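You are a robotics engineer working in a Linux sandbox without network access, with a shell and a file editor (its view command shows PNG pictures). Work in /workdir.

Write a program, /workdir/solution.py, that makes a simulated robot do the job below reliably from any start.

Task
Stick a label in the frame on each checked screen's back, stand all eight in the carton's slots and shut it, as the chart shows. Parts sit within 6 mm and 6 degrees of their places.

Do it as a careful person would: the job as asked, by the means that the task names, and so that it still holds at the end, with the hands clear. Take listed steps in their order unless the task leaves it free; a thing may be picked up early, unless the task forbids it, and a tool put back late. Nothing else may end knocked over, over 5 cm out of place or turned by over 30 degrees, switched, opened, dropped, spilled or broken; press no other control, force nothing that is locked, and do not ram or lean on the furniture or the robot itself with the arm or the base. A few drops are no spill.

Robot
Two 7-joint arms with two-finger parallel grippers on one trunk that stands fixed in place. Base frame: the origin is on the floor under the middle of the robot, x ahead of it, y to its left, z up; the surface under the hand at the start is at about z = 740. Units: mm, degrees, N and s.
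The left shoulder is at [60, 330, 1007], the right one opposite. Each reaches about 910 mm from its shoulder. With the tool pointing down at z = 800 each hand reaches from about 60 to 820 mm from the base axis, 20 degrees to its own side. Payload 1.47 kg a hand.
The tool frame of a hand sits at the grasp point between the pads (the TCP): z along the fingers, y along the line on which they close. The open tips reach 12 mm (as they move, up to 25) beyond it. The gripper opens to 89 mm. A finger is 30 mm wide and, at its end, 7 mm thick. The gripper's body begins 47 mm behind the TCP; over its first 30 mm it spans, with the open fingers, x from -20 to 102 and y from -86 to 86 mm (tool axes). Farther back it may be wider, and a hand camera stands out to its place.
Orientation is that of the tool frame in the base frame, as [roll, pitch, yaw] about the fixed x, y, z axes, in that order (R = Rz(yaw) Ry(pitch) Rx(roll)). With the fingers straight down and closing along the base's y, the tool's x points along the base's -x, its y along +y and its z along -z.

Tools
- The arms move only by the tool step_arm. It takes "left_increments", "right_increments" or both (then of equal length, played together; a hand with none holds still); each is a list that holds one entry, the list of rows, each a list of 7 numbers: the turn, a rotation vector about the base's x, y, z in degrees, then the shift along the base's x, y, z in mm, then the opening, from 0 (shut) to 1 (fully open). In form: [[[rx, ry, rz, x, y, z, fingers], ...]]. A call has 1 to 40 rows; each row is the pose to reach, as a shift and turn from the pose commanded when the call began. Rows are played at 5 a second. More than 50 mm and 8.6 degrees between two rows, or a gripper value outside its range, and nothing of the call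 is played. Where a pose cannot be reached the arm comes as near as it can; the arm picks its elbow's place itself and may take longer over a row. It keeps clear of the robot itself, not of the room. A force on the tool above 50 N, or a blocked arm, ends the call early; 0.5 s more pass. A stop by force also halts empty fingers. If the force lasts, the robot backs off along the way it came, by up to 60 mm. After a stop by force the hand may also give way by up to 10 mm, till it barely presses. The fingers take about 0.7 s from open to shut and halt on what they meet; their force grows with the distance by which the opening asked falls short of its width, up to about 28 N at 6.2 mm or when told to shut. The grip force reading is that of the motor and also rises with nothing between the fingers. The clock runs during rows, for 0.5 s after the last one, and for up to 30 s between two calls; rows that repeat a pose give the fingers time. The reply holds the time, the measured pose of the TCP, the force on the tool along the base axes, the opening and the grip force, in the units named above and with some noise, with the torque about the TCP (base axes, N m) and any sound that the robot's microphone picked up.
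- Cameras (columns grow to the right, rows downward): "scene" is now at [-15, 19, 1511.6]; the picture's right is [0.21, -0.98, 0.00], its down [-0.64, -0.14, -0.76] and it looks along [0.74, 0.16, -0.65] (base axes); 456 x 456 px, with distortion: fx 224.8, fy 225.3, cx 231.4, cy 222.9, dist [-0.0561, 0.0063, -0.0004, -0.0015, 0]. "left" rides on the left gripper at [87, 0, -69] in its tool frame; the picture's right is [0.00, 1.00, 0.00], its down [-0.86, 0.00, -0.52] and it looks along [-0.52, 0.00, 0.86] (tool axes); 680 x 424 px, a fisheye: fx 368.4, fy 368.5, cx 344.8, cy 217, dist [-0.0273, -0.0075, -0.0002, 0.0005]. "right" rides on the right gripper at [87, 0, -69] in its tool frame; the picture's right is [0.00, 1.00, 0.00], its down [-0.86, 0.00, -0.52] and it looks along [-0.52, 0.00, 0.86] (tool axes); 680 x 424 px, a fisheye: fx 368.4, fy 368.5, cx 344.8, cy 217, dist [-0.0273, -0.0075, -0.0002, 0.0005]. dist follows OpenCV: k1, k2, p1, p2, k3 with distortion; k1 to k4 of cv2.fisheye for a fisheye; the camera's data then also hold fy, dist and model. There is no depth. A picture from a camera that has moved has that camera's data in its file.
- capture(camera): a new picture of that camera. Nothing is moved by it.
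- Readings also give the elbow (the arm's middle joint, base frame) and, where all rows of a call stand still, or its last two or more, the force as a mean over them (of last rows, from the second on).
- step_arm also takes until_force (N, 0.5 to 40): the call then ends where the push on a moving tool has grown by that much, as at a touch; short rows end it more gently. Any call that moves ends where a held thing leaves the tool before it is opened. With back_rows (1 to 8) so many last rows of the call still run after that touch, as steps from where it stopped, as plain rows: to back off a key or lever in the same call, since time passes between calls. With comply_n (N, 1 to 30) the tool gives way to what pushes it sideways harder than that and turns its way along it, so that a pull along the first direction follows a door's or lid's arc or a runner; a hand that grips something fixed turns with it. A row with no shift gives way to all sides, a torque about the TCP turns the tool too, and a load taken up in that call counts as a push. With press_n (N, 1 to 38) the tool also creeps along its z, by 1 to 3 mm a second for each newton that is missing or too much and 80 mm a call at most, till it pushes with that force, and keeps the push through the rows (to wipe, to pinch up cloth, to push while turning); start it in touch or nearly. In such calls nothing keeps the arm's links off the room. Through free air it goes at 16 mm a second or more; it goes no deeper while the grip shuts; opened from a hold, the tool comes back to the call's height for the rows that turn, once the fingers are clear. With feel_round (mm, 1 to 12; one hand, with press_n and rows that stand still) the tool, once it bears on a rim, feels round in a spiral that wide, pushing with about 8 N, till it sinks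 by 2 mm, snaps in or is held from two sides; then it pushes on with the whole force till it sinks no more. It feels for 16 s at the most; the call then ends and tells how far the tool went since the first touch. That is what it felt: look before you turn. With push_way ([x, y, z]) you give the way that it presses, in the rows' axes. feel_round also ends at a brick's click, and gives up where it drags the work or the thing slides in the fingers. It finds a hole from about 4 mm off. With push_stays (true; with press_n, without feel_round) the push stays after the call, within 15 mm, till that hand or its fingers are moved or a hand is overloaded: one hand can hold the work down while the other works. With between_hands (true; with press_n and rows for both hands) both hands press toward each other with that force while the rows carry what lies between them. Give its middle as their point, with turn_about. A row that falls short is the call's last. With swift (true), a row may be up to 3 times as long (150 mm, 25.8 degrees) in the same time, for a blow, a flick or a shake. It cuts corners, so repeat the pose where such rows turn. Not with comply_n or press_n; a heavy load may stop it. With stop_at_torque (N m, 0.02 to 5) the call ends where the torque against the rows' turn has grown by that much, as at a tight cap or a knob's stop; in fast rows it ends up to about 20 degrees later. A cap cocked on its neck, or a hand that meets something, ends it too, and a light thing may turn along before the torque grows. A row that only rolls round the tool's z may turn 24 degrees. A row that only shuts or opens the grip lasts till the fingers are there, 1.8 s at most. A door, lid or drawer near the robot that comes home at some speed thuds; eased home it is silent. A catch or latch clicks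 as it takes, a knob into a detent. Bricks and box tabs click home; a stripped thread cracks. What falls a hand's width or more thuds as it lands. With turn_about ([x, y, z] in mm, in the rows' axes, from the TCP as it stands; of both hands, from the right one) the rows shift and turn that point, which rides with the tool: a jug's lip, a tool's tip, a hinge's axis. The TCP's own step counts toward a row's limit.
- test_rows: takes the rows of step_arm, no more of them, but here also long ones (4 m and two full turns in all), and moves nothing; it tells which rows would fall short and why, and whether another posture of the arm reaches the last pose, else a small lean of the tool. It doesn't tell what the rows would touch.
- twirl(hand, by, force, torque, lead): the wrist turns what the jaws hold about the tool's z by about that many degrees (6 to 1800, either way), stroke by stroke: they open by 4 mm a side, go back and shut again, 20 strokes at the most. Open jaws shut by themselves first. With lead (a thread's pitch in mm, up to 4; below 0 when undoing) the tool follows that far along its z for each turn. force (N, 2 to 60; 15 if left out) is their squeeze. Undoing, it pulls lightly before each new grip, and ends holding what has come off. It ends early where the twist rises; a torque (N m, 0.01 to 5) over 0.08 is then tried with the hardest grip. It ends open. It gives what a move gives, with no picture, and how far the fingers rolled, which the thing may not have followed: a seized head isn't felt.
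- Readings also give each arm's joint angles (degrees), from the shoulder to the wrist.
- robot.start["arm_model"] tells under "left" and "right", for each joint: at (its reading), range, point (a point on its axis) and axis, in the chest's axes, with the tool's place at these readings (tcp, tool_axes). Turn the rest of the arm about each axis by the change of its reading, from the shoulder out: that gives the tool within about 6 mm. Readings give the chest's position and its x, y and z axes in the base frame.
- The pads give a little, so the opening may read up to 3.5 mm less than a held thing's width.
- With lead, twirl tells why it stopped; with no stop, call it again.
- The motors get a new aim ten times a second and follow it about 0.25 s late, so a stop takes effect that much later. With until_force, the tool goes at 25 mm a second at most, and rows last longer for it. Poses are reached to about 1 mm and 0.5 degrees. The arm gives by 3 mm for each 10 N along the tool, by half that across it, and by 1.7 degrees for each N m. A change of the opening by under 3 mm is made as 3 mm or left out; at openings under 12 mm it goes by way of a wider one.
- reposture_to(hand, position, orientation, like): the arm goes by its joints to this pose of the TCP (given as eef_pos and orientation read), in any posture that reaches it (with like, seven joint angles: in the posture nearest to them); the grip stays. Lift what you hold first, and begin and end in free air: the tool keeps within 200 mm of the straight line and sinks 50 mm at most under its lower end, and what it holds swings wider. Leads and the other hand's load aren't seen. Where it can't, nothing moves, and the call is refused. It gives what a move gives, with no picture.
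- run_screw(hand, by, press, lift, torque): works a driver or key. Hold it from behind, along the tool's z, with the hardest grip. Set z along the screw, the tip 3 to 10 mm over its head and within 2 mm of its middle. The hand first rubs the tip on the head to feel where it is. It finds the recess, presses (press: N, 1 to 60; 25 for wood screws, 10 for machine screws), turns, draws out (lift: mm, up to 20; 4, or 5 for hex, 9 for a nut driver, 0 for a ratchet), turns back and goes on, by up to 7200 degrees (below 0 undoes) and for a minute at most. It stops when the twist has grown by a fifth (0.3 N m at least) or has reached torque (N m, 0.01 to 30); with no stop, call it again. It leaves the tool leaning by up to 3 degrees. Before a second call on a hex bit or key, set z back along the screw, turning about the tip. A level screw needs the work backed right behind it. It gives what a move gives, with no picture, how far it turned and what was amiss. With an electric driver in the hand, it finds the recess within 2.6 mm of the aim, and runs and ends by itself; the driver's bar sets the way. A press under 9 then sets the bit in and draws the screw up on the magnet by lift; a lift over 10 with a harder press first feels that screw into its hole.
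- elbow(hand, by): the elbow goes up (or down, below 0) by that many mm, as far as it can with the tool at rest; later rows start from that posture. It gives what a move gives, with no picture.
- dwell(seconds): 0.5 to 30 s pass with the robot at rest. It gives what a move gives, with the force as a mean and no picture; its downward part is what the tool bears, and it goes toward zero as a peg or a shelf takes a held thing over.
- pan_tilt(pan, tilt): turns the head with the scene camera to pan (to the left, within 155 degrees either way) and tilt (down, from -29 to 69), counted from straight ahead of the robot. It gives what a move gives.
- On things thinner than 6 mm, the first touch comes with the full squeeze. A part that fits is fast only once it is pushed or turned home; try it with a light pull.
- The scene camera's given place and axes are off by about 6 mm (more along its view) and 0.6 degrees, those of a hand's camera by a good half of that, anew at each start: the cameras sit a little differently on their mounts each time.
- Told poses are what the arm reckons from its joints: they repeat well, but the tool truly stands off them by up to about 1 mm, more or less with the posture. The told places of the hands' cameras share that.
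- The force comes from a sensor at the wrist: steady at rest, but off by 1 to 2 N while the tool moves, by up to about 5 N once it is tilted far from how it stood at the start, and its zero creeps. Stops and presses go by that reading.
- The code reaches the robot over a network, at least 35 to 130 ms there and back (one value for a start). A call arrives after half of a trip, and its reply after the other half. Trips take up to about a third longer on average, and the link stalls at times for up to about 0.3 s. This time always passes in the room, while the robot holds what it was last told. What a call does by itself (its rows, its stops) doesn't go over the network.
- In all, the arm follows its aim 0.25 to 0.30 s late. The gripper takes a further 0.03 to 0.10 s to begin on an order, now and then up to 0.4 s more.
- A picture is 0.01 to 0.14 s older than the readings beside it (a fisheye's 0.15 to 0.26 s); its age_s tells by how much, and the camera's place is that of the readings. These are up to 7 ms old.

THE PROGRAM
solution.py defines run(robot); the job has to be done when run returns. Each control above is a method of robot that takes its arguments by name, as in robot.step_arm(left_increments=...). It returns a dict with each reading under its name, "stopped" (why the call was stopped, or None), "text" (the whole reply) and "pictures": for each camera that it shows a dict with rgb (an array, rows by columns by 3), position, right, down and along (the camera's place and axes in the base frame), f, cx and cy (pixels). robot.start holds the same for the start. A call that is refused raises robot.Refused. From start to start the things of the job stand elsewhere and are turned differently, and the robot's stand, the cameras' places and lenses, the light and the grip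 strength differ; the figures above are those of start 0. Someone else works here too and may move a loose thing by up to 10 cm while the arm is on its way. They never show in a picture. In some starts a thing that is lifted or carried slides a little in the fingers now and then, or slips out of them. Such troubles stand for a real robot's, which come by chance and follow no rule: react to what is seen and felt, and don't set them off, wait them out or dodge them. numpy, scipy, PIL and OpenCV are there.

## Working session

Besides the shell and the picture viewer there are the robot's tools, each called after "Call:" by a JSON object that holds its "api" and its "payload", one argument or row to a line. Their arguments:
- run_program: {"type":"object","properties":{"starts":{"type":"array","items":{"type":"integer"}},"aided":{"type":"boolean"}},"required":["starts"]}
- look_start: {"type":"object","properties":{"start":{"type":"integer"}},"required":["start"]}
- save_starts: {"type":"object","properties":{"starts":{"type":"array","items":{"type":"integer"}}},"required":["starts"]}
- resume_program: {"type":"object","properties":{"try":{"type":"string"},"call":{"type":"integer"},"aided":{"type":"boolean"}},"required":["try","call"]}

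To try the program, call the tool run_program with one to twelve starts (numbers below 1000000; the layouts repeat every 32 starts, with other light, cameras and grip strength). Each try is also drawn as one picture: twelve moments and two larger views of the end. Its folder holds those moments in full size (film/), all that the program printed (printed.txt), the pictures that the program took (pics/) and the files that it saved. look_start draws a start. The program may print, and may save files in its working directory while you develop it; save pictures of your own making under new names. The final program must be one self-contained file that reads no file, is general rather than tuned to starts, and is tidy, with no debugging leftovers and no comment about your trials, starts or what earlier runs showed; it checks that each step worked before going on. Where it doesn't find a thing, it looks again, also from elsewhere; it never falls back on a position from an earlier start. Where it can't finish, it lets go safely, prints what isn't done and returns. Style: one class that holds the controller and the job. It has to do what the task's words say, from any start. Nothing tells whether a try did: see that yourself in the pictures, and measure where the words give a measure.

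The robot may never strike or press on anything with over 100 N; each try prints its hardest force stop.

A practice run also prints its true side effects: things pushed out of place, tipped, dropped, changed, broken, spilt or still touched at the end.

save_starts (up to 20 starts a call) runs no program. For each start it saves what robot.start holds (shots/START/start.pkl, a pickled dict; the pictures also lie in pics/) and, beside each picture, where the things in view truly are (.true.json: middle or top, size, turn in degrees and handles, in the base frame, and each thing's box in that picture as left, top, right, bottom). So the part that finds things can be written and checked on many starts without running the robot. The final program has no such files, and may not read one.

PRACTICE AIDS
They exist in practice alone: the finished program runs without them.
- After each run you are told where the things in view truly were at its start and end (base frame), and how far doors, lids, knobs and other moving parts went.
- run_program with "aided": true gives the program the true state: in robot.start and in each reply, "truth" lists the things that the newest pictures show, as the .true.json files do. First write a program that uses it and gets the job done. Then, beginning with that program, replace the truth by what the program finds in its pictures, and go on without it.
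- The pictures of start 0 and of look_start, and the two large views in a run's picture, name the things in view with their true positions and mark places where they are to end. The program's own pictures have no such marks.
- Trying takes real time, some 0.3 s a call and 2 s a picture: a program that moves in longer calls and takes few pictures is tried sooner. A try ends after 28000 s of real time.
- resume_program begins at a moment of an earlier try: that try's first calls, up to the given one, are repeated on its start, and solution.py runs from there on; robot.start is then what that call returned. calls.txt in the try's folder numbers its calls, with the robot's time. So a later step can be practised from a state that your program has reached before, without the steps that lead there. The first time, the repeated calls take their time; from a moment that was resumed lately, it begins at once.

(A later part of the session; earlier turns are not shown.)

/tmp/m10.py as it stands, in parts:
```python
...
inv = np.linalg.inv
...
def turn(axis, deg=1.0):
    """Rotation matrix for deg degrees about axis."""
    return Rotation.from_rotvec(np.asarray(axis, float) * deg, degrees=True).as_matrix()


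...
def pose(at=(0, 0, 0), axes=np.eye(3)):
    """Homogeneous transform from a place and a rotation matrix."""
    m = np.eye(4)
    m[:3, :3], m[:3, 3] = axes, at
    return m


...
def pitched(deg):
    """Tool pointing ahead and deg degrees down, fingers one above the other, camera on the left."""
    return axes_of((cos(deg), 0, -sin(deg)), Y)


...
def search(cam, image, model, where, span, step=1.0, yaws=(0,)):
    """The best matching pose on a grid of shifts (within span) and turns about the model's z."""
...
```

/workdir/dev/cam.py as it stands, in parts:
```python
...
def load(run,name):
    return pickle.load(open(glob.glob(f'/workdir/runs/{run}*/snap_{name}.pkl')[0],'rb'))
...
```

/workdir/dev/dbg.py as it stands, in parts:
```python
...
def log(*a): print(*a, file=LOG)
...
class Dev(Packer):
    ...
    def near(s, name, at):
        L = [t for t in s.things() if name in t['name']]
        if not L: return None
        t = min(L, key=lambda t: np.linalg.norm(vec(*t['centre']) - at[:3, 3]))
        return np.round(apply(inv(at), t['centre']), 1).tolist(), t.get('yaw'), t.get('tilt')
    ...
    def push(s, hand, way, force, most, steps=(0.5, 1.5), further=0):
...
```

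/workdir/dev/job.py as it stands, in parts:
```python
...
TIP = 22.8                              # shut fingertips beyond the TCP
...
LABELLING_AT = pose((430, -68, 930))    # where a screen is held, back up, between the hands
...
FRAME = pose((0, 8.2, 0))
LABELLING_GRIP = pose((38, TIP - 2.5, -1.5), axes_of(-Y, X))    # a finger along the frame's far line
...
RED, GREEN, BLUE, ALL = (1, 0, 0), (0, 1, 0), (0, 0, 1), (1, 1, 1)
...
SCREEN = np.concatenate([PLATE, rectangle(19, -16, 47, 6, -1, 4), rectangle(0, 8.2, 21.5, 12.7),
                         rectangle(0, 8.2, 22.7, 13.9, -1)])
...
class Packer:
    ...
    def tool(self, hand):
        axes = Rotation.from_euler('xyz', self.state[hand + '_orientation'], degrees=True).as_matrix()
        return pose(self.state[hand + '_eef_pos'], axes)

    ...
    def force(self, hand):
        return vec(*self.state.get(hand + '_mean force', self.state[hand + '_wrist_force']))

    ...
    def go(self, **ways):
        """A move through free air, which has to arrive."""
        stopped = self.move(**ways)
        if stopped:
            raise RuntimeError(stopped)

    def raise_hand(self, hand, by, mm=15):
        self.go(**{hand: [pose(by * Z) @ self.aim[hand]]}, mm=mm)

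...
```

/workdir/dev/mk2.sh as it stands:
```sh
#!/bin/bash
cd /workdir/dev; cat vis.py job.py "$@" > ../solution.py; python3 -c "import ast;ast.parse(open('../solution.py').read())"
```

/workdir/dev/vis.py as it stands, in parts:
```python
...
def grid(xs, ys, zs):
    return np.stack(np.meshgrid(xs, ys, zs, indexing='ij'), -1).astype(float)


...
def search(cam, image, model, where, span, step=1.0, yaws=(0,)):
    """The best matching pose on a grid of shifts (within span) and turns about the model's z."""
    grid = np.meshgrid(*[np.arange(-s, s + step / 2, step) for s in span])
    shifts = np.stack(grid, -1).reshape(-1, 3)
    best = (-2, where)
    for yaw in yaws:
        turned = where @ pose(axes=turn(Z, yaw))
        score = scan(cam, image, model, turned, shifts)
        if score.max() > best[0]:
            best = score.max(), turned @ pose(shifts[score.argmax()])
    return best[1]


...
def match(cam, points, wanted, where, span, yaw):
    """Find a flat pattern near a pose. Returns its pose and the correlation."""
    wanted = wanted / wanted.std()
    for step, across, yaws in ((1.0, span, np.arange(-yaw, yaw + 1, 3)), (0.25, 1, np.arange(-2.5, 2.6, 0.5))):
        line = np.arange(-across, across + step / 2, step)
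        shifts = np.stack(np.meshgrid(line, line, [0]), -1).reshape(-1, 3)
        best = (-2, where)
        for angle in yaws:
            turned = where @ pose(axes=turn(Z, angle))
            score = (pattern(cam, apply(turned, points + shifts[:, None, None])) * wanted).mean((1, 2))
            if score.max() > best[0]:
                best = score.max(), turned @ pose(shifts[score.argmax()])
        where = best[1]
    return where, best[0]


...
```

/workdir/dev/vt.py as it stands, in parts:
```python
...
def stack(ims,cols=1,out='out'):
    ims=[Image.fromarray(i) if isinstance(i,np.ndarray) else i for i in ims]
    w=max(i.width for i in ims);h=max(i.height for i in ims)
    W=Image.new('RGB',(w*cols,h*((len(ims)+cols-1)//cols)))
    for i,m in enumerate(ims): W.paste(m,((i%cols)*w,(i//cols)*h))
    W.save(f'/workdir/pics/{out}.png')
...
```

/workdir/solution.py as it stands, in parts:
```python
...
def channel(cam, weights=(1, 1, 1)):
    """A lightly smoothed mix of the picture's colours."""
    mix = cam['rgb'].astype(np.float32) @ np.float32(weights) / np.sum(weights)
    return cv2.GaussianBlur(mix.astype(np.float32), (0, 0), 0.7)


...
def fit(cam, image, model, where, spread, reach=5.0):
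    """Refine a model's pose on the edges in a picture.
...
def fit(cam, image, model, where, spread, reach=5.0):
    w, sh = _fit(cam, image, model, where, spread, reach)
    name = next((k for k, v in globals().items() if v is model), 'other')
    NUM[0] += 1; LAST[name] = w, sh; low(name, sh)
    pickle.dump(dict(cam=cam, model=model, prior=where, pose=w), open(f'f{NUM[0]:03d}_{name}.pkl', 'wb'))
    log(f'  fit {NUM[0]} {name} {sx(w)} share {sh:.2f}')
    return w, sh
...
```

```bash
cd /workdir/runs; grep -h "^X\|^LABEL\|^TRUE" 114_start134/log.txt | cut -c1-200 | sed -n 13,21p; awk '/STATE cycle5/,/STATE cycle6/' 114_start134/log.txt | grep "lay_label" | cut -c1-130 | head -24; python3 - <<'E'
import re,glob,numpy as np
rows=[]
for f in sorted(glob.glob('1[01]*/log.txt')):
    if int(f[:3])<109: continue
    for l in open(f):
        m=re.search(r'LABEL (\d).*held \[([^\]]*)\] inhand \[([^\]]*)\] ([\d.]+) -> label \[([^\]]*)\]',l)
        if m: rows.append(np.r_[np.array(m[2].split(),float),np.array(m[3].split(),float),np.array(m[5].split(),float)])
R=np.array(rows); print(len(R)); print(R.mean(0).round(2), R.std(0).round(2)); print(np.corrcoef(R.T)[6:].round(2)); print(np.sort(abs(R[:,8]))[-12:])
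E
```

```text
X d7.5 stop4.7 stop after 5.3 F1.5 | T F3.4 z3.0 w24.8 | n F-0.0 z3.4 w23.6 | T F4.1 z0.3 w31.6 |
LABEL 4 lean 0 held [-0.2 0.1 -0.2] inhand [-0.7 -0.5 0.5] 0.96 -> label [1 0.3 0.5] 0.95
TRUE screen [-0.8, 0.7, -1.8] 0 label [0.9 -0.2 0] t0
X d7.1 stop4.7 stop after 3.8 F1.3 | T F3.4 z2.0 w24.0 | n F0.4 z2.5 w24.0 | T F4.0 z0.4 w32.0 |
LABEL 5 lean 0 held [-0.1 0.2 -0.2] inhand [-0.3 -0.2 -0.5] 0.96 -> label [1.2 0.4 5.5] 0.96
TRUE screen [-0.7, -0.2, -2.0] 1 label [0.9 0.8 5] t0
X d7.3 stop4.9 stop after 4.6 F0.8 | T F3.5 z5.1 w24.4 | T F3.8 z1.6 w24.4 | T F3.5 z1.9 w23.6 | n F0.7 z2.8 w23.6 | T F3.9 z1.1 w31.6 |
LABEL 6 lean 0 held [-0.7 -0.4 -0.3] inhand [-0.5 0.5 2] 0.96 -> label [0.5 0 1] 0.96
TRUE screen [-1.0, 0.9, -1.3] 0 label [1.0 -0.2 1] t0
t=600.4 stick_label/lay_label right [401.9, -60.3, 982.1] err [0.5 -0.5 -1.4 -0.1 0 -0.3] F [-0.5 -0.5 -0.5] w 0.4 q [111, -39, -5
t=602.4 stick_label/lay_label right [409.1, -60.6, 969.7] err [0.3 -0.2 0 -0.1 0.2 0.1] F [-0.68 -0.15  0.41] w 0.4 q [112, -39, -
t=603.8 stick_label/lay_label/push right [409.9, -60.8, 970.1] err [0.1 0.1 -0.3 -0.1 0.2 0.1] F [-0.9  -0.35  0.3 ] w 0.4 q [112,
t=605.2 stick_label/lay_label/push right [411.1, -60.5, 970.0] err [0.4 0.3 0 -0.1 0.2 0.1] F [-0.71 -0.29  0.19] w 0.4 q [112, -3
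t=606.6 stick_label/lay_label/push right [411.7, -60.4, 969.5] err [0.5 -0.2 0.2 -0.1 0.2 0.1] F [-1.28 -0.32  1.04] w 0.4 q [112,
t=608.0 stick_label/lay_label/push right [412.2, -60.6, 969.8] err [0.3 -0.2 -0.2 -0.1 0.2 0.1] F [-1.29 -0.38  0.76] w 0.4 q [112
t=609.4 stick_label/lay_label/push right [412.9, -60.9, 970.2] err [0 0 -0.5 0 0.4 0.1] F [-1.95  0.6   0.69] w 0.4 q [112, -38, -
t=610.8 stick_label/lay_label right [414.0, -60.9, 969.1] err [0 0 1 -0.1 0 0.5] F [-0.87 -0.04 -0.2 ] w 24.0 q [112, -38, -55, 14
t=613.2 stick_label/lay_label right [417.0, -61.1, 963.0] err [-0.1 -0.4 0 0 0 0.2] F [-0.5 -0.1 -0.4] w 24.0 q [123, -43, -68, 13
t=615.0 stick_label/lay_label right [422.1, -60.7, 960.2] err [0.3 0.1 0.4 -0.4 0 0.1] F [ 0.04 -0.23 -0.19] w 24.0 q [132, -46, -
t=616.4 stick_label/lay_label/push right [422.3, -60.8, 959.2] err [0.2 0.6 0.3 -0.4 0 0.1] F [-0.1  -0.19  0.1 ] w 24.0 q [132, -
t=617.8 stick_label/lay_label/push right [421.1, -60.9, 958.3] err [0.1 -0.4 0.2 -0.4 0 0.1] F [-0.18 -0.05 -0.28] w 24.0 q [132, 
t=619.2 stick_label/lay_label/push right [421.3, -60.8, 957.1] err [0.2 0.1 0.3 -0.4 0 0.1] F [-0.05 -0.04 -0.31] w 24.0 q [132, -
t=620.6 stick_label/lay_label/push right [421.1, -60.8, 956.3] err [0.2 0.2 0 -0.4 0 0.1] F [0.05 0.02 0.01] w 24.0 q [132, -46, -
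t=622.0 stick_label/lay_label/push right [421.1, -60.8, 955.9] err [0.2 0.4 -0.5 -0.4 0 0.1] F [-0.07 -0.15  1.11] w 24.0 q [132, 
t=623.4 stick_label/lay_label/push right [421.2, -60.7, 955.6] err [0.3 0.6 -0.9 -0.5 0 0.1] F [ 0.8  -0.15  1.99] w 24.0 q [132, 
t=624.8 stick_label/lay_label/push right [421.3, -60.4, 955.1] err [0.6 0.9 -0.9 -0.5 0 0.1] F [ 0.16 -0.44  3.17] w 24.0 q [132, 
t=626.0 stick_label/lay_label right [419.9, -60.3, 954.9] err [0.7 -0.5 -0.7 -0.1 0 0.1] F [-0.72 -0.51  2.7 ] w 32.0 q [132, -46,
t=627.2 stick_label/lay_label/raise_hand right [420.6, -60.6, 956.3] err [0.4 0.2 0.9 0 0 0.1] F [-0.2 -0.1 -0.6] w 32.0 q [132, -
t=628.8 stick_label/lay_label right [422.7, -61.0, 960.5] err [0 0.7 0.1 0 0 0.1] F [-0.32 -0.17 -0.61] w 24.0 q [132, -45, -77, 1
t=630.2 stick_label/lay_label/push right [421.7, -60.7, 959.3] err [0.3 0 0.2 0 0 0.1] F [-0.27 -0.16 -0.55] w 24.0 q [132, -45, -
t=631.6 stick_label/lay_label/push right [421.7, -60.9, 958.4] err [0.1 0.2 0.1 0 0 0.1] F [-0.19 -0.13 -0.36] w 24.0 q [132, -45,
t=633.0 stick_label/lay_label/push right [421.6, -60.8, 957.2] err [0.2 0.4 0.3 0 0 0.1] F [-0.23 -0.27 -0.38] w 24.0 q [132, -45,
t=634.4 stick_label/lay_label/push right [421.5, -60.9, 956.2] err [0.1 0.5 0.3 0 0 0.1] F [-0.3  -0.23 -0.35] w 24.0 q [132, -45,
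112
[ 0.03 -0.05 -0.24 -0.42 -0.33  0.18 -0.17 -0.08 -0.17] [0.36 0.46 0.47 0.9  1.08 1.23 0.72 0.82 1.22]
[[-0.14 -0.03  0.1   0.15 -0.13 -0.09  1.    0.09 -0.01]
 [ 0.07 -0.02  0.07  0.05 -0.14  0.43  0.09  1.    0.36]
 [-0.06 -0.07 -0.05  0.09  0.12  0.46 -0.01  0.36  1.  ]]
[2.  2.  2.  2.  2.  2.  2.5 2.5 2.5 2.5 3.  5.5]
```

```bash
cd /workdir/runs; python3 - <<'E'
import re,glob,numpy as np
np.set_printoptions(suppress=True,linewidth=200)
rows=[]
for f in sorted(glob.glob('1[01]*/log.txt')):
    if int(f[:3])<109: continue
    seq=[]
    for l in open(f):
        if 'lay_label' in l and l.startswith('t='):
            m=re.search(r'F \[([^\]]*)\] w ([\d.]+)',l); seq.append((np.array(m[1].split(),float),float(m[2])))
        m=re.search(r'LABEL (\d).*held \[([^\]]*)\] inhand \[([^\]]*)\] ([\d.]+) -> label \[([^\]]*)\]',l)
        if m:
            i=next(i for i,s in enumerate(seq) if s[1]>10)
            dF=seq[i-1][0]-seq[1][0]
            rows.append(np.r_[dF,np.array(m[3].split(),float),np.array(m[5].split(),float)]); seq=[]
R=np.array(rows); print(len(R)); print(R.mean(0).round(2), R.std(0).round(2)); print(np.corrcoef(R.T)[6:].round(2))
print(np.corrcoef(abs(R[:,8]),R[:,0])[0,1],np.corrcoef(abs(R[:,7]),R[:,0])[0,1])
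print(R[np.argsort(-abs(R[:,8]))[:8]]); print(R[np.argsort(-abs(R[:,1]))[:8]])
A=np.c_[R[:,[1,5]],np.ones(len(R))]; c=np.linalg.lstsq(A,R[:,8],rcond=None)[0]; print(c,(R[:,8]-A@c).std())
E
```

```text
112
[-1.2   0.05  0.2  -0.42 -0.33  0.18 -0.17 -0.08 -0.17] [0.36 0.27 0.2  0.9  1.08 1.23 0.72 0.82 1.22]
[[ 0.12  0.02  0.03  0.15 -0.13 -0.09  1.    0.09 -0.01]
 [ 0.03 -0.03 -0.    0.05 -0.14  0.43  0.09  1.    0.36]
 [ 0.03  0.05  0.03  0.09  0.12  0.46 -0.01  0.36  1.  ]]
0.09598397992481293 0.2150548955222305
[[-1.27  0.75  0.28 -0.3  -0.2  -0.5   1.2   0.4   5.5 ]
 [-0.73 -0.11  0.51  0.2  -1.5  -1.    0.9  -1.1  -3.  ]
 [-0.88 -0.04  0.23  0.3   0.8   1.   -0.5   0.8   2.5 ]
 [-0.77 -0.01  0.34  0.5   0.   -3.    0.    0.2  -2.5 ]
 [-1.01 -0.37 -0.02  0.3  -3.3  -2.5   0.3  -1.8  -2.5 ]
 [-1.02 -0.06  0.16  0.    0.5   1.5   1.3   0.5   2.5 ]
 [-1.49 -0.33  0.36 -1.    1.    0.    0.    0.5  -2.  ]
 [-0.95  0.21  0.2  -2.5  -0.6   1.   -0.7  -0.8  -2.  ]]
[[-1.73  0.88  0.07 -1.5  -0.2   2.   -1.    0.4   0.5 ]
 [-1.27  0.75  0.28 -0.3  -0.2  -0.5   1.2   0.4   5.5 ]
 [-1.71  0.7   0.37 -0.8  -1.   -1.    0.   -0.5  -0.5 ]
 [-1.7   0.69  0.16 -1.8   0.3   1.   -1.8  -0.4  -0.5 ]
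 [-1.91  0.67  0.86  0.   -0.8  -1.5   0.2  -0.5  -0.5 ]
 [-1.73  0.65  0.35 -0.3  -0.2  -0.5   1.5   0.   -1.5 ]
 [-1.7   0.63  0.42  1.    0.   -1.5  -0.3  -0.2  -2.  ]
 [-1.54  0.62  0.25 -0.1  -1.2  -1.5   0.5   0.5  -1.5 ]]
[ 0.36987415  0.46261813 -0.27773883] 1.0803489433593383
```

```bash
cd /workdir/runs/114_start134; awk '/STATE cycle5/,/STATE cycle6/' log.txt | grep -B4 "^LABEL" | cut -c1-120; grep -n " 64[0-9]\.[0-9] s\| 65[0-9]\.[0-9] s" calls.txt; cd /workdir/dev; cat > x24.py <<'E'
class Exp(Dev):
    def st(s, tag):
        keep = s.state
        s.state = s.robot.capture(camera='right'); c, yaw, t = s.near('label', s.scr); sc, ys, _ = s.near('checked screen', s.scr)
        s.state = keep
        print(f"{tag}: F{np.round(s.force('right'), 1)} T{s.state['right_torque']} label [{c[0]-sc[0]:.1f} {c[1]-sc[1]-8.2:.1f}] y{yaw - ys} t{t} screen {sc} {ys}")
    def work(self):
        self.opening = {'left': 0, 'right': 32}
        self.held = inv(LABELLING_GRIP); self.scr = self.tool('left') @ self.held
        self.st('start')
        at = self.scr @ FRAME @ pose((-1, 0, TIP + 5), pitched(90))
        self.go(right=[(pose(30 * Z) @ at, 0), at], mm=15, rest=3)
        for f in (3, 6):
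            self.push('right', -Z, f, 14); self.st(f'pressed {f}')
            self.go(right=[self.aim['right'] @ pose(axes=turn(Z, 8))], deg=1, rest=3); self.st('twisted')
            self.go(right=[self.aim['right'] @ pose((3, 0, 0))], mm=1, rest=3); self.st('dragged')
            self.raise_hand('right', 6, mm=1); self.go(right=[at], rest=3); self.st('free')
def run(robot):
    Exp(robot).work()
E
./mk2.sh dbg.py x24.py
```

```text
t=653.4 stick_label/label_on_screen/inspect_screen right [420.2, -59.6, 1034.3] err [0.4 -0.4 0.6 0 0.2 0.4] F [-0.28 -0
  fit 42 SCREEN [429.8 -65.7 931.2 0 0.1 -0.5] share 0.80
  slide 0.1 0.2 [-0.1 0.2 -0.2]
  match 43 [1.2 0.4 0 0 0 5.5] score 0.96
LABEL 5 lean 0 held [-0.1 0.2 -0.2] inhand [-0.3 -0.2 -0.5] 0.96 -> label [1.2 0.4 5.5] 0.96
399:399 641.5 s step_arm
400:400 642.9 s step_arm
401:401 644.3 s step_arm
402:402 645.7 s step_arm
403:403 647.1 s step_arm
404:404 648.5 s step_arm
405:405 651.1 s step_arm
406:406 653.4 s step_arm
407:407 653.4 s capture
408:408 656.3 s step_arm
```

Call:
{"api": "resume_program", "payload": {
  "try": "114_start134",
  "call": 407,
  "aided": true
}}

```text
start 134: the program ran to its end; ended at 689 s after 30 calls; force stops 0; side effects: lcd is still touched; picture: runs/115_start134/film.png
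truly, at the start (base frame, mm): checked screen middle [405.0, 330.0, 783.0], turned 0.0 degrees; stock label middle [487.0, -128.0, 815.0], turned -90.0 degrees; checked screen middle [435.0, 330.0, 783.0], turned 0.0 degrees; stock label middle [487.0, -160.0, 815.0], turned -90.0 degrees; checked screen middle [465.0, 330.0, 783.0], turned 0.0 degrees; stock label middle [487.0, -192.0, 815.0], turned -90.0 degrees; checked screen middle [495.0, 330.0, 783.0], turned 0.0 degrees; stock label middle [487.0, -224.0, 815.0], turned -90.0 degrees; checked screen middle [525.0, 330.0, 783.0], turned 0.0 degrees; stock label middle [487.0, -256.0, 815.0], turned -90.0 degrees; checked screen middle [555.0, 330.0, 783.0], turned 0.0 degrees; stock label middle [487.0, -288.0, 815.0], turned -90.0 degrees; checked screen middle [585.0, 330.0, 783.0], turned 0.0 degrees; stock label middle [487.0, -320.0, 815.0], turned -90.0 degrees; checked screen middle [615.0, 330.0, 783.0], turned 0.0 degrees; stock label middle [487.0, -352.0, 815.0], turned -90.0 degrees
truly, at the end (base frame, mm): checked screen middle [404.0, 331.0, 783.0], turned -180.0 degrees; stock label middle [487.0, -128.0, 815.0], turned -90.0 degrees; checked screen middle [435.0, 331.0, 783.0], turned -1.0 degrees; stock label middle [487.0, -160.0, 815.0], turned -90.0 degrees; checked screen middle [465.0, 330.0, 783.0], turned 0.0 degrees; stock label middle [430.0, -59.0, 930.0], turned -85.0 degrees; checked screen middle [495.0, 330.0, 783.0], turned 0.0 degrees; stock label middle [523.0, 329.0, 792.0], turned -92.0 degrees; checked screen middle [525.0, 330.0, 783.0], turned 180.0 degrees; stock label middle [494.0, 330.0, 793.0], turned -87.0 degrees; checked screen middle [429.0, -67.0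, 928.0], turned -90.0 degrees; stock label middle [463.0, 330.0, 791.0], turned 87.0 degrees; checked screen middle [585.0, 330.0, 783.0], turned 0.0 degrees; stock label middle [433.0, 331.0, 790.0], turned 89.0 degrees; checked screen middle [615.0, 330.0, 783.0], turned 0.0 degrees; stock label middle [403.0, 330.0, 793.0], turned 89.0 degrees
start: F[-0.3 -0.2 -0.5] T[0.02, -0.04, 0.02] label [2.0 0.8] y5.0 t0 screen [-1.7, -0.6, -1.9] -90.0
pressed 3: F[-0.3 -0.2  2.1] T[0.03, -0.01, 0.0] label [1.0 -0.2] y5.0 t1 screen [-0.7, 0.4, -1.9] -90.0
twisted: F[-0.7 -0.   2.5] T[0.05, 0.05, 0.01] label [1.0 0.8] y5.0 t1 screen [-0.7, -0.6, -1.9] -90.0
dragged: F[-1.2 -1.8  2.8] T[0.02, 0.0, -0.01] label [1.0 0.8] y5.0 t1 screen [-0.7, 0.4, -2.9] -90.0
free: F[-0.2 -0.2 -0.3] T[0.03, -0.01, 0.0] label [1.0 0.8] y5.0 t0 screen [-0.7, -0.6, -1.9] -90.0
pressed 6: F[-1.1 -1.4  5.4] T[0.01, 0.0, -0.01] label [1.0 0.8] y5.0 t1 screen [-0.7, 0.4, -2.9] -90.0
twisted: F[-0.3 -0.5  4.7] T[0.03, -0.01, 0.03] label [2.0 -0.2] y4.0 t1 screen [-1.7, 0.4, -2.9] -90.0
dragged: F[-0.6 -2.8  4.8] T[-0.03, -0.01, -0.01] label [2.0 0.8] y5.0 t1 screen [-0.7, 1.4, -2.9] -90.0
free: F[-0.1 -0.3 -0.3] T[0.03, 0.03, -0.01] label [1.0 -0.2] y5.0 t0 screen [-0.7, 0.4, -1.9] -90.0
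```

```bash
cd /workdir/dev; python3 - <<'E'
s=open('vis.py').read()
a='''    grid = np.meshgrid(*[np.arange(-s, s + step / 2, step) for s in span])
    shifts = np.stack(grid, -1).reshape(-1, 3)
'''
assert a in s
s=s.replace(a,'''    shifts = grid(*[np.arange(-s, s + step / 2, step) for s in span]).reshape(-1, 3)
''')
a="        shifts = np.stack(np.meshgrid(line, line, [0]), -1).reshape(-1, 3)\n"
assert a in s
s=s.replace(a,"        shifts = grid(line, line, [0]).reshape(-1, 3)\n")
open('vis.py','w').write(s)
E
./mk2.sh; cd ..; python3 -m pyflakes solution.py 2>&1 | head; python3 - <<'E'
import ast,re
src=open('/workdir/solution.py').read(); t=ast.parse(src)
names=[n.name for n in ast.walk(t) if isinstance(n,ast.FunctionDef)]
for n in t.body:
    if isinstance(n,ast.Assign):
        names+=[x.id for g in n.targets for x in ast.walk(g) if isinstance(x,ast.Name)]
print([n for n in names if len(re.findall(r'\b'+n+r'\b',src))<2]); print(len(src.splitlines()), re.findall(r'open\(|truth|pickle',src))
E
grep -n "#" solution.py | cut -c1-140 | grep -v -- "-----"; sed -n '/def return_screen/,/def lay_label/p' solution.py
```

```text
python3.13: No module named pyflakes
['run', '__init__']
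1003 []
262:# The robot.
264:WIDE = 88.8                             # full opening
265:TIP = 22.8                              # shut fingertips beyond the TCP
266:TOUCH = 1.2                             # least force that tells of a contact
269:DOWN_ACROSS = axes_of(-Z, -Y)           # fingers closing along x, camera on the right
273:LABELLING_AT = pose((430, -68, 930))    # where a screen is held, back up, between the hands
276:# The bench. Where to search for each fixture, from the middle of the blue mat.
281:SEAT = -43                              # middle of a seated screen, from the carton's hinges
282:HOVER = 90                              # height above its seat from which a screen is lowered
285:# A screen's frame lies in the middle of its back: x away from the notch, y to its top edge.
288:LABELLING_GRIP = pose((38, TIP - 2.5, -1.5), axes_of(-Y, X))    # a finger along the frame's far line
289:PACKING_TIPS = vec(40, 24.5, -1.5)      # shallow, so as to stay clear of the next screen in the carton
290:LIFTED = pose(160 * Z)                  # clear of the rack and the flaps, even if the screen hangs low
292:# A label's frame lies in its middle: x along its length, z out of its print.
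294:LABEL_CREEP = vec(2, 1, 0)              # a label moves on as it is laid flat
302:ALIKE = 0.75                            # least correlation of two views of the same print
322:        self.mount = {hand: np.eye(4) for hand in HANDS}    # corrections of the cameras' places
324:        self.held = None                                    # the held screen in the left tool's frame
325:        self.as_gripped = None                              # the same, at the moment it was taken
326:        self.screen_home = None                             # where that screen stood in the rack
327:        self.label_home = None                              # where the held label lay on the dispenser
329:        self.creeps = [LABEL_CREEP]                         # how far labels came to lie from the aim
330:        self.grip_errors = [vec(0, 0, 0)]                   # how far they sat from the usual grip
331:        self.sight_errors = [vec(0, 0, 0)]                  # how far off the right camera saw screens
424:                # The fingers still hold their load: go on from where the hands stand.
    def return_screen(self):
        """Stand the held screen in the rack again, and measure it anew if it does not go in."""
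        for attempt, aside in enumerate((0, 0, 2, -2, 0)):
            if attempt:
                self.present(LIFTED @ self.screen_home, HALF_WAY)
                self.inspect_screen()
            self.park_right()
            self.go(left=[m @ inv(self.held) for m in (HALF_WAY, LIFTED @ self.screen_home)])
            if self.lower_screen(self.screen_home @ pose(aside * Z), 1):
                self.raise_hand('left', 60, mm=30)
                return
        raise RuntimeError('the screen does not go back into the rack')

    # ------------------------------------------------------------------ labelling

    def present(self, *via):
        """Bring the screen, back up, under the right hand."""
        self.reposture('right', OVERLOOK, POSTURE_LABELLING)
        self.go(left=[m @ inv(self.held) for m in (*via, pose((0, 50, 0)) @ LABELLING_AT, LABELLING_AT)])

    def park_right(self):
        self.go(right=[pose((LABELLING_AT[0, 3], min(-200, self.carton[1, 3] - 280), 1020), pitched(45))])

    def inspect_screen(self):
        """Measure the held screen with the right camera. Returns the picture and the screen's pose in it.

        Screens that have not slid show how far off that camera is here, which is allowed for.
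        """
        for shift, span, yaw in (((0, 0, 0), 14, 16), ((-15, -10, 10), 24, 30), ((10, -20, 30), 24, 44)):
            self.go(right=[pose(shift) @ OVERLOOK], rest=2)
            cam = self.look('right')
            image = channel(cam, BLUE)
            screen = self.tool('left') @ self.held
            seen = search(cam, image, SCREEN, screen, (span, span, 0), 1, range(-yaw, yaw + 1, 2))
            seen, share = fit(cam, image, SCREEN, seen, (5, 5, 1.5, 1, 1, 3), 3)
            if share > 0.5:
                error = inv(self.tool('left') @ self.as_gripped) @ seen
                if np.hypot(*error[:2, 3]) < 6 and abs(yaw_of(error)) < 1.5:
                    self.sight_errors.append(error[:3, 3])
                self.held = self.held @ flat(inv(screen) @ pose(-np.median(self.sight_errors, 0)) @ seen)
                return cam, seen
        raise RuntimeError('the held screen is not to be seen')

    def has_slid(self, mm, deg):
        """Measure the presented screen, and tell whether it has slid in the fingers by more than that."""
        self.inspect_screen()
        tips = pose(TIP * Z)
        shift, swing = distance(inv(self.held) @ tips, inv(self.as_gripped) @ tips)
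        return shift > mm or swing > deg

    def inspect_label(self):
        """Measure the held label with the left camera. Returns its offset from the usual grip.

        The left hand does the turning, since a label works loose in a hand that tilts. The wider
        searches go by the far end of the print alone, as the fingers may hide the rest.
        """
        before = self.aim['left']
        tries = ((-15, 85, 38), 7, 18, 0), ((-15, 95, 43), 22, 60, 24), ((-5, 85, 33), 22, 90, 24)
        for view, span, yaw, cut in tries:
            self.go(left=[self.aim['right'] @ inv(pose(view, axes_of(-Y, -Z)))], rest=2)
            usual = self.tool('right') @ LABEL_IN_HAND
            seen, score = match(self.look('left'), PRINT[:, cut:], self.label_print[:, cut:], usual, span, yaw)
            if score > ALIKE:
                self.go(left=[before])
                return inv(usual) @ seen
        raise RuntimeError('the held label is not to be seen')

    def regrip_label(self):
        """Let the empty left hand hold the label's far end, while the right takes it anew in the usual grip."""
        raised, back = pose(100 * Z), pose(-45 * Z)
        right, left = raised @ OVERLOOK, raised @ pose(50 * Y) @ LABELLING_AT @ LABELLING_GRIP
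        self.reposture('right', OVERLOOK, POSTURE_LABELLING)
        self.go(right=[right], left=[(HALF_WAY @ LABELLING_GRIP, 16), left])
        home, offset = self.label_home, self.inspect_label()
        usual = self.tool('right') @ LABEL_IN_HAND
        pinch = pose((9, -2, 0), turn(Z, -np.clip(yaw_of(offset), 0, 45)) @ axes_of(-Y, X)) @ pose((15, 0, -TIP))
        self.go(left=[usual @ offset @ pinch @ back], rest=1)
        self.go(left=[usual @ offset @ pinch], mm=8, rest=1, exact=True)
        self.go(left=[0], rest=1)
        if 0.15 < self.width('left') < 2:
            self.label_home = None
            self.go(right=[16], rest=2)
            self.go(right=[right @ back], mm=10)
            self.go(left=[usual @ pinch], mm=10, rest=1)
            self.go(right=[right], mm=8, rest=1)
            self.label_home = home
            self.go(right=[0], rest=1)
        self.go(left=[16], rest=2)
        self.go(left=[self.aim['left'] @ back, left], mm=15)
        self.go(left=[HALF_WAY @ LABELLING_GRIP])

    def lay_label(self, place, offset, stop=0):
```

```bash
cd /workdir/dev; python3 - <<'E'
s=open('job.py').read()
def rep(a,b):
    global s
    assert s.count(a)==1,(s.count(a),a)
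    s=s.replace(a,b)
rep('''        Screens that have not slid show how far off that camera is here, which is allowed for.
        """
        for shift, span, yaw in (((0, 0, 0), 14, 16), ((-15, -10, 10), 24, 30), ((10, -20, 30), 24, 44)):
''','''        The wider searches lie further out of the fingers, where a screen slides to. Screens that
        have not slid show how far off that camera is here, which is allowed for.
        """
        tries = ((0, 0, 0), 0, 14, 16), ((-15, -10, 10), 15, 24, 30), ((10, -20, 30), 15, 28, 44)
        for shift, out, span, yaw in tries:
''')
rep("search(cam, image, SCREEN, screen, (span, span, 0), 1,","search(cam, image, SCREEN, screen @ pose(-out * Y), (span, span, 0), 1,")
open('job.py','w').write(s)
E
./mk2.sh; cp ../solution.py /tmp/m11.py; cd ../runs; python3 - <<'E'
import sys,pickle,time,glob; sys.path.insert(0,'/tmp')
from m11 import *
for f in ['109_start97/f033_SCREEN.pkl','109_start97/f036_SCREEN.pkl']:
    d=pickle.load(open(f,'rb')); cam=d['cam']; im=channel(cam,BLUE); t=time.time()
    seen=search(cam,im,SCREEN,LABELLING_AT@pose(-15*Y),(24,24,0),1,range(-30,31,2)); seen,sh=fit(cam,im,SCREEN,seen,(5,5,1.5,1,1,3),3)
    print(np.round(seen[:3,3],1),np.round(d['pose'][:3,3],1),round(sh,2),round(time.time()-t,1))
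E
cp /workdir/solution.py /workdir/dev/solution_v11.py
```

```text
[427.7 -91.1 930. ] [427.7 -91.1 930. ] 0.88 1.7
[429.2 -66.5 931.4] [429.2 -66.5 931.4] 0.84 1.6
```

Call:
{"api": "run_program", "payload": {
  "starts": [16,17,18,19,20]
}}

```text
start 16: the program ran to its end; ended at 1336 s after 782 calls; force stops 0; side effects: none; picture: runs/116_start16/film.png
truly, at the start (base frame, mm): checked screen middle [505.0, 280.0, 783.0], turned 0.0 degrees; stock label middle [587.0, -178.0, 815.0], turned -90.0 degrees; checked screen middle [535.0, 280.0, 783.0], turned 0.0 degrees; stock label middle [587.0, -210.0, 815.0], turned -90.0 degrees; checked screen middle [565.0, 280.0, 783.0], turned 0.0 degrees; stock label middle [587.0, -242.0, 815.0], turned -90.0 degrees; checked screen middle [595.0, 280.0, 783.0], turned 0.0 degrees; stock label middle [587.0, -274.0, 815.0], turned -90.0 degrees; checked screen middle [625.0, 280.0, 783.0], turned 0.0 degrees; stock label middle [587.0, -306.0, 815.0], turned -90.0 degrees; checked screen middle [655.0, 280.0, 783.0], turned 0.0 degrees; stock label middle [587.0, -338.0, 815.0], turned -90.0 degrees; checked screen middle [685.0, 280.0, 783.0], turned 0.0 degrees; stock label middle [587.0, -370.0, 815.0], turned -90.0 degrees; checked screen middle [715.0, 280.0, 783.0], turned 0.0 degrees; stock label middle [587.0, -402.0, 815.0], turned -90.0 degrees
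truly, at the end (base frame, mm): checked screen middle [710.0, -1.0, 781.0], turned 150.0 degrees; stock label middle [604.0, 0.0, 791.0], turned -137.0 degrees; checked screen middle [696.0, -1.0, 781.0], turned 150.0 degrees; stock label middle [619.0, 0.0, 789.0], turned 90.0 degrees; checked screen middle [680.0, -1.0, 781.0], turned 151.0 degrees; stock label middle [634.0, 2.0, 789.0], turned 90.0 degrees; checked screen middle [665.0, 0.0, 781.0], turned 150.0 degrees; stock label middle [648.0, 0.0, 789.0], turned 90.0 degrees; checked screen middle [650.0, 0.0, 781.0], turned 151.0 degrees; stock label middle [664.0, 1.0, 790.0], turned 90.0 degrees; checked screen middle [635.0, 1.0, 781.0], turned 151.0 degrees; checked screen middle [620.0, 1.0, 781.0], turned 151.0 degrees; checked screen middle [606.0, 0.0, 781.0], turned 149.0 degrees; slotted screen carton left dust flap middle [655.0, 67.0, 824.0], turned to 1.0 degrees (shut 0.0, open 150.0); slotted screen carton lid middle [657.0, 1.0, 826.0], turned to -0.0 degrees (shut 0.0, open 175.0); slotted screen carton tuck flap middle [590.0, 1.0, 815.0], turned to 4.5 degrees (shut 4.0, open 90.0)
truly, parts that move: slotted screen carton left dust flap turns from 0 (shut) to 150 (open) degrees: 1 at the start, 1 to 1 on the way, 1 at the end; slotted screen carton lid turns from 0 (shut) to 175 (open) degrees: -0 at the start, -0 to -0 on the way, -0 at the end; slotted screen carton tuck flap turns from 4 (shut) to 90 (open) degrees: 4.5 at the start, 4.5 to 4.5 on the way, 4.5 at the end
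All eight screens are labelled and packed, and the carton is shut.

start 17: the program ran to its end; ended at 1360 s after 802 calls; force stops 0; side effects: none; picture: runs/116_start17/film.png
truly, at the start (base frame, mm): checked screen middle [355.0, 380.0, 783.0], turned 0.0 degrees; stock label middle [437.0, -78.0, 815.0], turned -90.0 degrees; checked screen middle [385.0, 380.0, 783.0], turned 0.0 degrees; stock label middle [437.0, -110.0, 815.0], turned -90.0 degrees; checked screen middle [415.0, 380.0, 783.0], turned 0.0 degrees; stock label middle [437.0, -142.0, 815.0], turned -90.0 degrees; checked screen middle [445.0, 380.0, 783.0], turned 0.0 degrees; stock label middle [437.0, -174.0, 815.0], turned -90.0 degrees; checked screen middle [475.0, 380.0, 783.0], turned 0.0 degrees; stock label middle [437.0, -206.0, 815.0], turned -90.0 degrees; checked screen middle [505.0, 380.0, 783.0], turned 0.0 degrees; stock label middle [437.0, -238.0, 815.0], turned -90.0 degrees; checked screen middle [535.0, 380.0, 783.0], turned 0.0 degrees; stock label middle [437.0, -270.0, 815.0], turned -90.0 degrees; checked screen middle [565.0, 380.0, 783.0], turned 0.0 degrees; stock label middle [437.0, -302.0, 815.0], turned -90.0 degrees
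truly, at the end (base frame, mm): checked screen middle [560.0, 97.0, 781.0], turned 13.0 degrees; stock label middle [453.0, 100.0, 790.0], turned -91.0 degrees; checked screen middle [545.0, 99.0, 781.0], turned 13.0 degrees; stock label middle [468.0, 98.0, 791.0], turned -107.0 degrees; checked screen middle [531.0, 99.0, 781.0], turned -180.0 degrees; stock label middle [483.0, 99.0, 789.0], turned 90.0 degrees; checked screen middle [516.0, 99.0, 781.0], turned -180.0 degrees; stock label middle [498.0, 100.0, 790.0], turned 100.0 degrees; checked screen middle [500.0, 99.0, 781.0], turned 13.0 degrees; checked screen middle [485.0, 99.0, 781.0], turned 13.0 degrees; checked screen middle [470.0, 98.0, 781.0], turned 13.0 degrees; checked screen middle [455.0, 100.0, 781.0], turned 13.0 degrees; slotted screen carton left dust flap middle [505.0, 166.0, 824.0], turned to 1.0 degrees (shut 0.0, open 150.0); slotted screen carton tuck flap middle [440.0, 100.0, 815.0], turned to 4.5 degrees (shut 4.0, open 90.0); slotted screen carton lid middle [507.0, 100.0, 826.0], turned to -0.0 degrees (shut 0.0, open 175.0); slotted screen carton right dust flap middle [505.0, 34.0, 824.0], turned to 1.0 degrees (shut 0.0, open 150.0)
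truly, parts that move: slotted screen carton left dust flap turns from 0 (shut) to 150 (open) degrees: 1 at the start, 1 to 1 on the way, 1 at the end; slotted screen carton tuck flap turns from 4 (shut) to 90 (open) degrees: 4.5 at the start, 4.5 to 4.5 on the way, 4.5 at the end; slotted screen carton lid turns from 0 (shut) to 175 (open) degrees: -0 at the start, -0 to -0 on the way, -0 at the end; slotted screen carton right dust flap turns from 0 (shut) to 150 (open) degrees: 1 at the start, 1 to 1 on the way, 1 at the end
All eight screens are labelled and packed, and the carton is shut.

start 18: the program ran to its end; ended at 1427 s after 849 calls; force stops 0; side effects: none; picture: runs/116_start18/film.png
truly, at the start (base frame, mm): checked screen middle [455.0, 230.0, 783.0], turned 0.0 degrees; stock label middle [537.0, -228.0, 815.0], turned -90.0 degrees; checked screen middle [485.0, 230.0, 783.0], turned 0.0 degrees; stock label middle [537.0, -260.0, 815.0], turned -90.0 degrees; checked screen middle [515.0, 230.0, 783.0], turned 0.0 degrees; stock label middle [537.0, -292.0, 815.0], turned -90.0 degrees; checked screen middle [545.0, 230.0, 783.0], turned 0.0 degrees; stock label middle [537.0, -324.0, 815.0], turned -90.0 degrees; checked screen middle [575.0, 230.0, 783.0], turned 0.0 degrees; stock label middle [537.0, -356.0, 815.0], turned -90.0 degrees; checked screen middle [605.0, 230.0, 783.0], turned 0.0 degrees; stock label middle [537.0, -388.0, 815.0], turned -90.0 degrees; checked screen middle [635.0, 230.0, 783.0], turned 0.0 degrees; stock label middle [537.0, -420.0, 815.0], turned -90.0 degrees; checked screen middle [665.0, 230.0, 783.0], turned 0.0 degrees; stock label middle [537.0, -452.0, 815.0], turned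 -90.0 degrees
truly, at the end (base frame, mm): checked screen middle [660.0, -51.0, 781.0], turned 2.0 degrees; stock label middle [554.0, -49.0, 789.0], turned 90.0 degrees; checked screen middle [645.0, -50.0, 781.0], turned 2.0 degrees; stock label middle [568.0, -49.0, 792.0], turned -90.0 degrees; checked screen middle [630.0, -52.0, 781.0], turned 2.0 degrees; checked screen middle [615.0, -51.0, 781.0], turned 2.0 degrees; stock label middle [599.0, -50.0, 791.0], turned 92.0 degrees; checked screen middle [601.0, -50.0, 781.0], turned 2.0 degrees; stock label middle [613.0, -52.0, 792.0], turned -90.0 degrees; checked screen middle [585.0, -50.0, 781.0], turned 2.0 degrees; checked screen middle [570.0, -50.0, 781.0], turned 2.0 degrees; checked screen middle [556.0, -50.0, 781.0], turned 2.0 degrees; slotted screen carton left dust flap middle [605.0, 16.0, 824.0], turned to 1.0 degrees (shut 0.0, open 150.0); slotted screen carton lid middle [608.0, -50.0, 826.0], turned to -0.0 degrees (shut 0.0, open 175.0); slotted screen carton tuck flap middle [540.0, -50.0, 815.0], turned to 4.5 degrees (shut 4.0, open 90.0); slotted screen carton right dust flap middle [605.0, -116.0, 824.0], turned to 1.0 degrees (shut 0.0, open 150.0)
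truly, parts that move: slotted screen carton left dust flap turns from 0 (shut) to 150 (open) degrees: 1 at the start, 1 to 1 on the way, 1 at the end; slotted screen carton lid turns from 0 (shut) to 175 (open) degrees: -0 at the start, -0 to -0 on the way, -0 at the end; slotted screen carton tuck flap turns from 4 (shut) to 90 (open) degrees: 4.5 at the start, 4.5 to 4.5 on the way, 4.5 at the end; slotted screen carton right dust flap turns from 0 (shut) to 150 (open) degrees: 1 at the start, 1 to 1 on the way, 1 at the end
All eight screens are labelled and packed, and the carton is shut.

start 19: the program ran to its end; ended at 1263 s after 756 calls; force stops 0; side effects: none; picture: runs/116_start19/film.png
truly, at the start (base frame, mm): checked screen middle [405.0, 280.0, 783.0], turned 0.0 degrees; stock label middle [487.0, -178.0, 815.0], turned -90.0 degrees; checked screen middle [435.0, 280.0, 783.0], turned 0.0 degrees; stock label middle [487.0, -210.0, 815.0], turned -90.0 degrees; checked screen middle [465.0, 280.0, 783.0], turned 0.0 degrees; stock label middle [487.0, -242.0, 815.0], turned -90.0 degrees; checked screen middle [495.0, 280.0, 783.0], turned 0.0 degrees; stock label middle [487.0, -274.0, 815.0], turned -90.0 degrees; checked screen middle [525.0, 280.0, 783.0], turned 0.0 degrees; stock label middle [487.0, -306.0, 815.0], turned -90.0 degrees; checked screen middle [555.0, 280.0, 783.0], turned 0.0 degrees; stock label middle [487.0, -338.0, 815.0], turned -90.0 degrees; checked screen middle [585.0, 280.0, 783.0], turned 0.0 degrees; stock label middle [487.0, -370.0, 815.0], turned -90.0 degrees; checked screen middle [615.0, 280.0, 783.0], turned 0.0 degrees; stock label middle [487.0, -402.0, 815.0], turned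 -90.0 degrees
truly, at the end (base frame, mm): checked screen middle [610.0, 0.0, 781.0], turned 1.0 degrees; stock label middle [503.0, 1.0, 791.0], turned -95.0 degrees; checked screen middle [595.0, -1.0, 781.0], turned 1.0 degrees; stock label middle [518.0, -1.0, 790.0], turned 110.0 degrees; checked screen middle [580.0, -1.0, 781.0], turned 1.0 degrees; stock label middle [533.0, -1.0, 789.0], turned 90.0 degrees; checked screen middle [565.0, 0.0, 781.0], turned 1.0 degrees; stock label middle [548.0, 1.0, 788.0], turned 87.0 degrees; checked screen middle [550.0, 0.0, 781.0], turned 2.0 degrees; stock label middle [563.0, -2.0, 790.0], turned 90.0 degrees; checked screen middle [535.0, 0.0, 781.0], turned 1.0 degrees; checked screen middle [520.0, -1.0, 781.0], turned 1.0 degrees; checked screen middle [505.0, 1.0, 781.0], turned 1.0 degrees; slotted screen carton left dust flap middle [555.0, 66.0, 824.0], turned to 1.0 degrees (shut 0.0, open 150.0); slotted screen carton tuck flap middle [490.0, 0.0, 815.0], turned to 4.5 degrees (shut 4.0, open 90.0); slotted screen carton lid middle [557.0, 0.0, 826.0], turned to -0.0 degrees (shut 0.0, open 175.0)
truly, parts that move: slotted screen carton left dust flap turns from 0 (shut) to 150 (open) degrees: 1 at the start, 1 to 1 on the way, 1 at the end; slotted screen carton tuck flap turns from 4 (shut) to 90 (open) degrees: 4.5 at the start, 4.5 to 4.5 on the way, 4.5 at the end; slotted screen carton lid turns from 0 (shut) to 175 (open) degrees: -0 at the start, -0 to -0 on the way, -0 at the end
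All eight screens are labelled and packed, and the carton is shut.

start 20: the program ran to its end; ended at 1228 s after 747 calls; force stops 0; side effects: none; picture: runs/116_start20/film.png
truly, at the start (base frame, mm): checked screen middle [455.0, 380.0, 783.0], turned 0.0 degrees; stock label middle [537.0, -78.0, 815.0], turned -90.0 degrees; checked screen middle [485.0, 380.0, 783.0], turned 0.0 degrees; stock label middle [537.0, -110.0, 815.0], turned -90.0 degrees; checked screen middle [515.0, 380.0, 783.0], turned 0.0 degrees; stock label middle [537.0, -142.0, 815.0], turned -90.0 degrees; checked screen middle [545.0, 380.0, 783.0], turned 0.0 degrees; stock label middle [537.0, -174.0, 815.0], turned -90.0 degrees; checked screen middle [575.0, 380.0, 783.0], turned 0.0 degrees; stock label middle [537.0, -206.0, 815.0], turned -90.0 degrees; checked screen middle [605.0, 380.0, 783.0], turned 0.0 degrees; stock label middle [537.0, -238.0, 815.0], turned -90.0 degrees; checked screen middle [635.0, 380.0, 783.0], turned 0.0 degrees; stock label middle [537.0, -270.0, 815.0], turned -90.0 degrees; checked screen middle [665.0, 380.0, 783.0], turned 0.0 degrees; stock label middle [537.0, -302.0, 815.0], turned -90.0 degrees
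truly, at the end (base frame, mm): checked screen middle [660.0, 98.0, 781.0], turned 5.0 degrees; stock label middle [554.0, 98.0, 789.0], turned 90.0 degrees; checked screen middle [645.0, 99.0, 781.0], turned 5.0 degrees; stock label middle [569.0, 99.0, 789.0], turned 89.0 degrees; checked screen middle [630.0, 99.0, 781.0], turned 5.0 degrees; stock label middle [583.0, 97.0, 790.0], turned 85.0 degrees; checked screen middle [615.0, 99.0, 781.0], turned 5.0 degrees; stock label middle [598.0, 98.0, 791.0], turned -88.0 degrees; checked screen middle [600.0, 99.0, 781.0], turned 5.0 degrees; checked screen middle [585.0, 98.0, 781.0], turned 5.0 degrees; checked screen middle [571.0, 99.0, 781.0], turned 4.0 degrees; checked screen middle [556.0, 98.0, 781.0], turned 4.0 degrees; slotted screen carton left dust flap middle [605.0, 166.0, 824.0], turned to 1.0 degrees (shut 0.0, open 150.0); slotted screen carton lid middle [607.0, 100.0, 826.0], turned to -0.0 degrees (shut 0.0, open 175.0); slotted screen carton tuck flap middle [540.0, 100.0, 815.0], turned to 4.5 degrees (shut 4.0, open 90.0); slotted screen carton right dust flap middle [605.0, 34.0, 824.0], turned to 1.0 degrees (shut 0.0, open 150.0)
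truly, parts that move: slotted screen carton left dust flap turns from 0 (shut) to 150 (open) degrees: 1 at the start, 1 to 1 on the way, 1 at the end; slotted screen carton lid turns from 0 (shut) to 175 (open) degrees: -0 at the start, -0 to -0 on the way, -0 at the end; slotted screen carton tuck flap turns from 4 (shut) to 90 (open) degrees: 4.5 at the start, 4.5 to 4.5 on the way, 4.5 at the end; slotted screen carton right dust flap turns from 0 (shut) to 150 (open) degrees: 1 at the start, 1 to 1 on the way, 1 at the end
All eight screens are labelled and packed, and the carton is shut.
```

```bash
cd /workdir; ls; ls runs | tail -20; cmp solution.py dev/solution_v11.py && echo same; wc -l solution.py
```

```text
dev
pics
runs
shots
solution.py
start0
109_start99
110_start97
111_start97
112_start97
113_start108
113_start109
113_start110
113_start97
114_start128
114_start130
114_start133
114_start134
114_start136
114_start137
115_start134
116_start16
116_start17
116_start18
116_start19
116_start20
same
1005 solution.py
```

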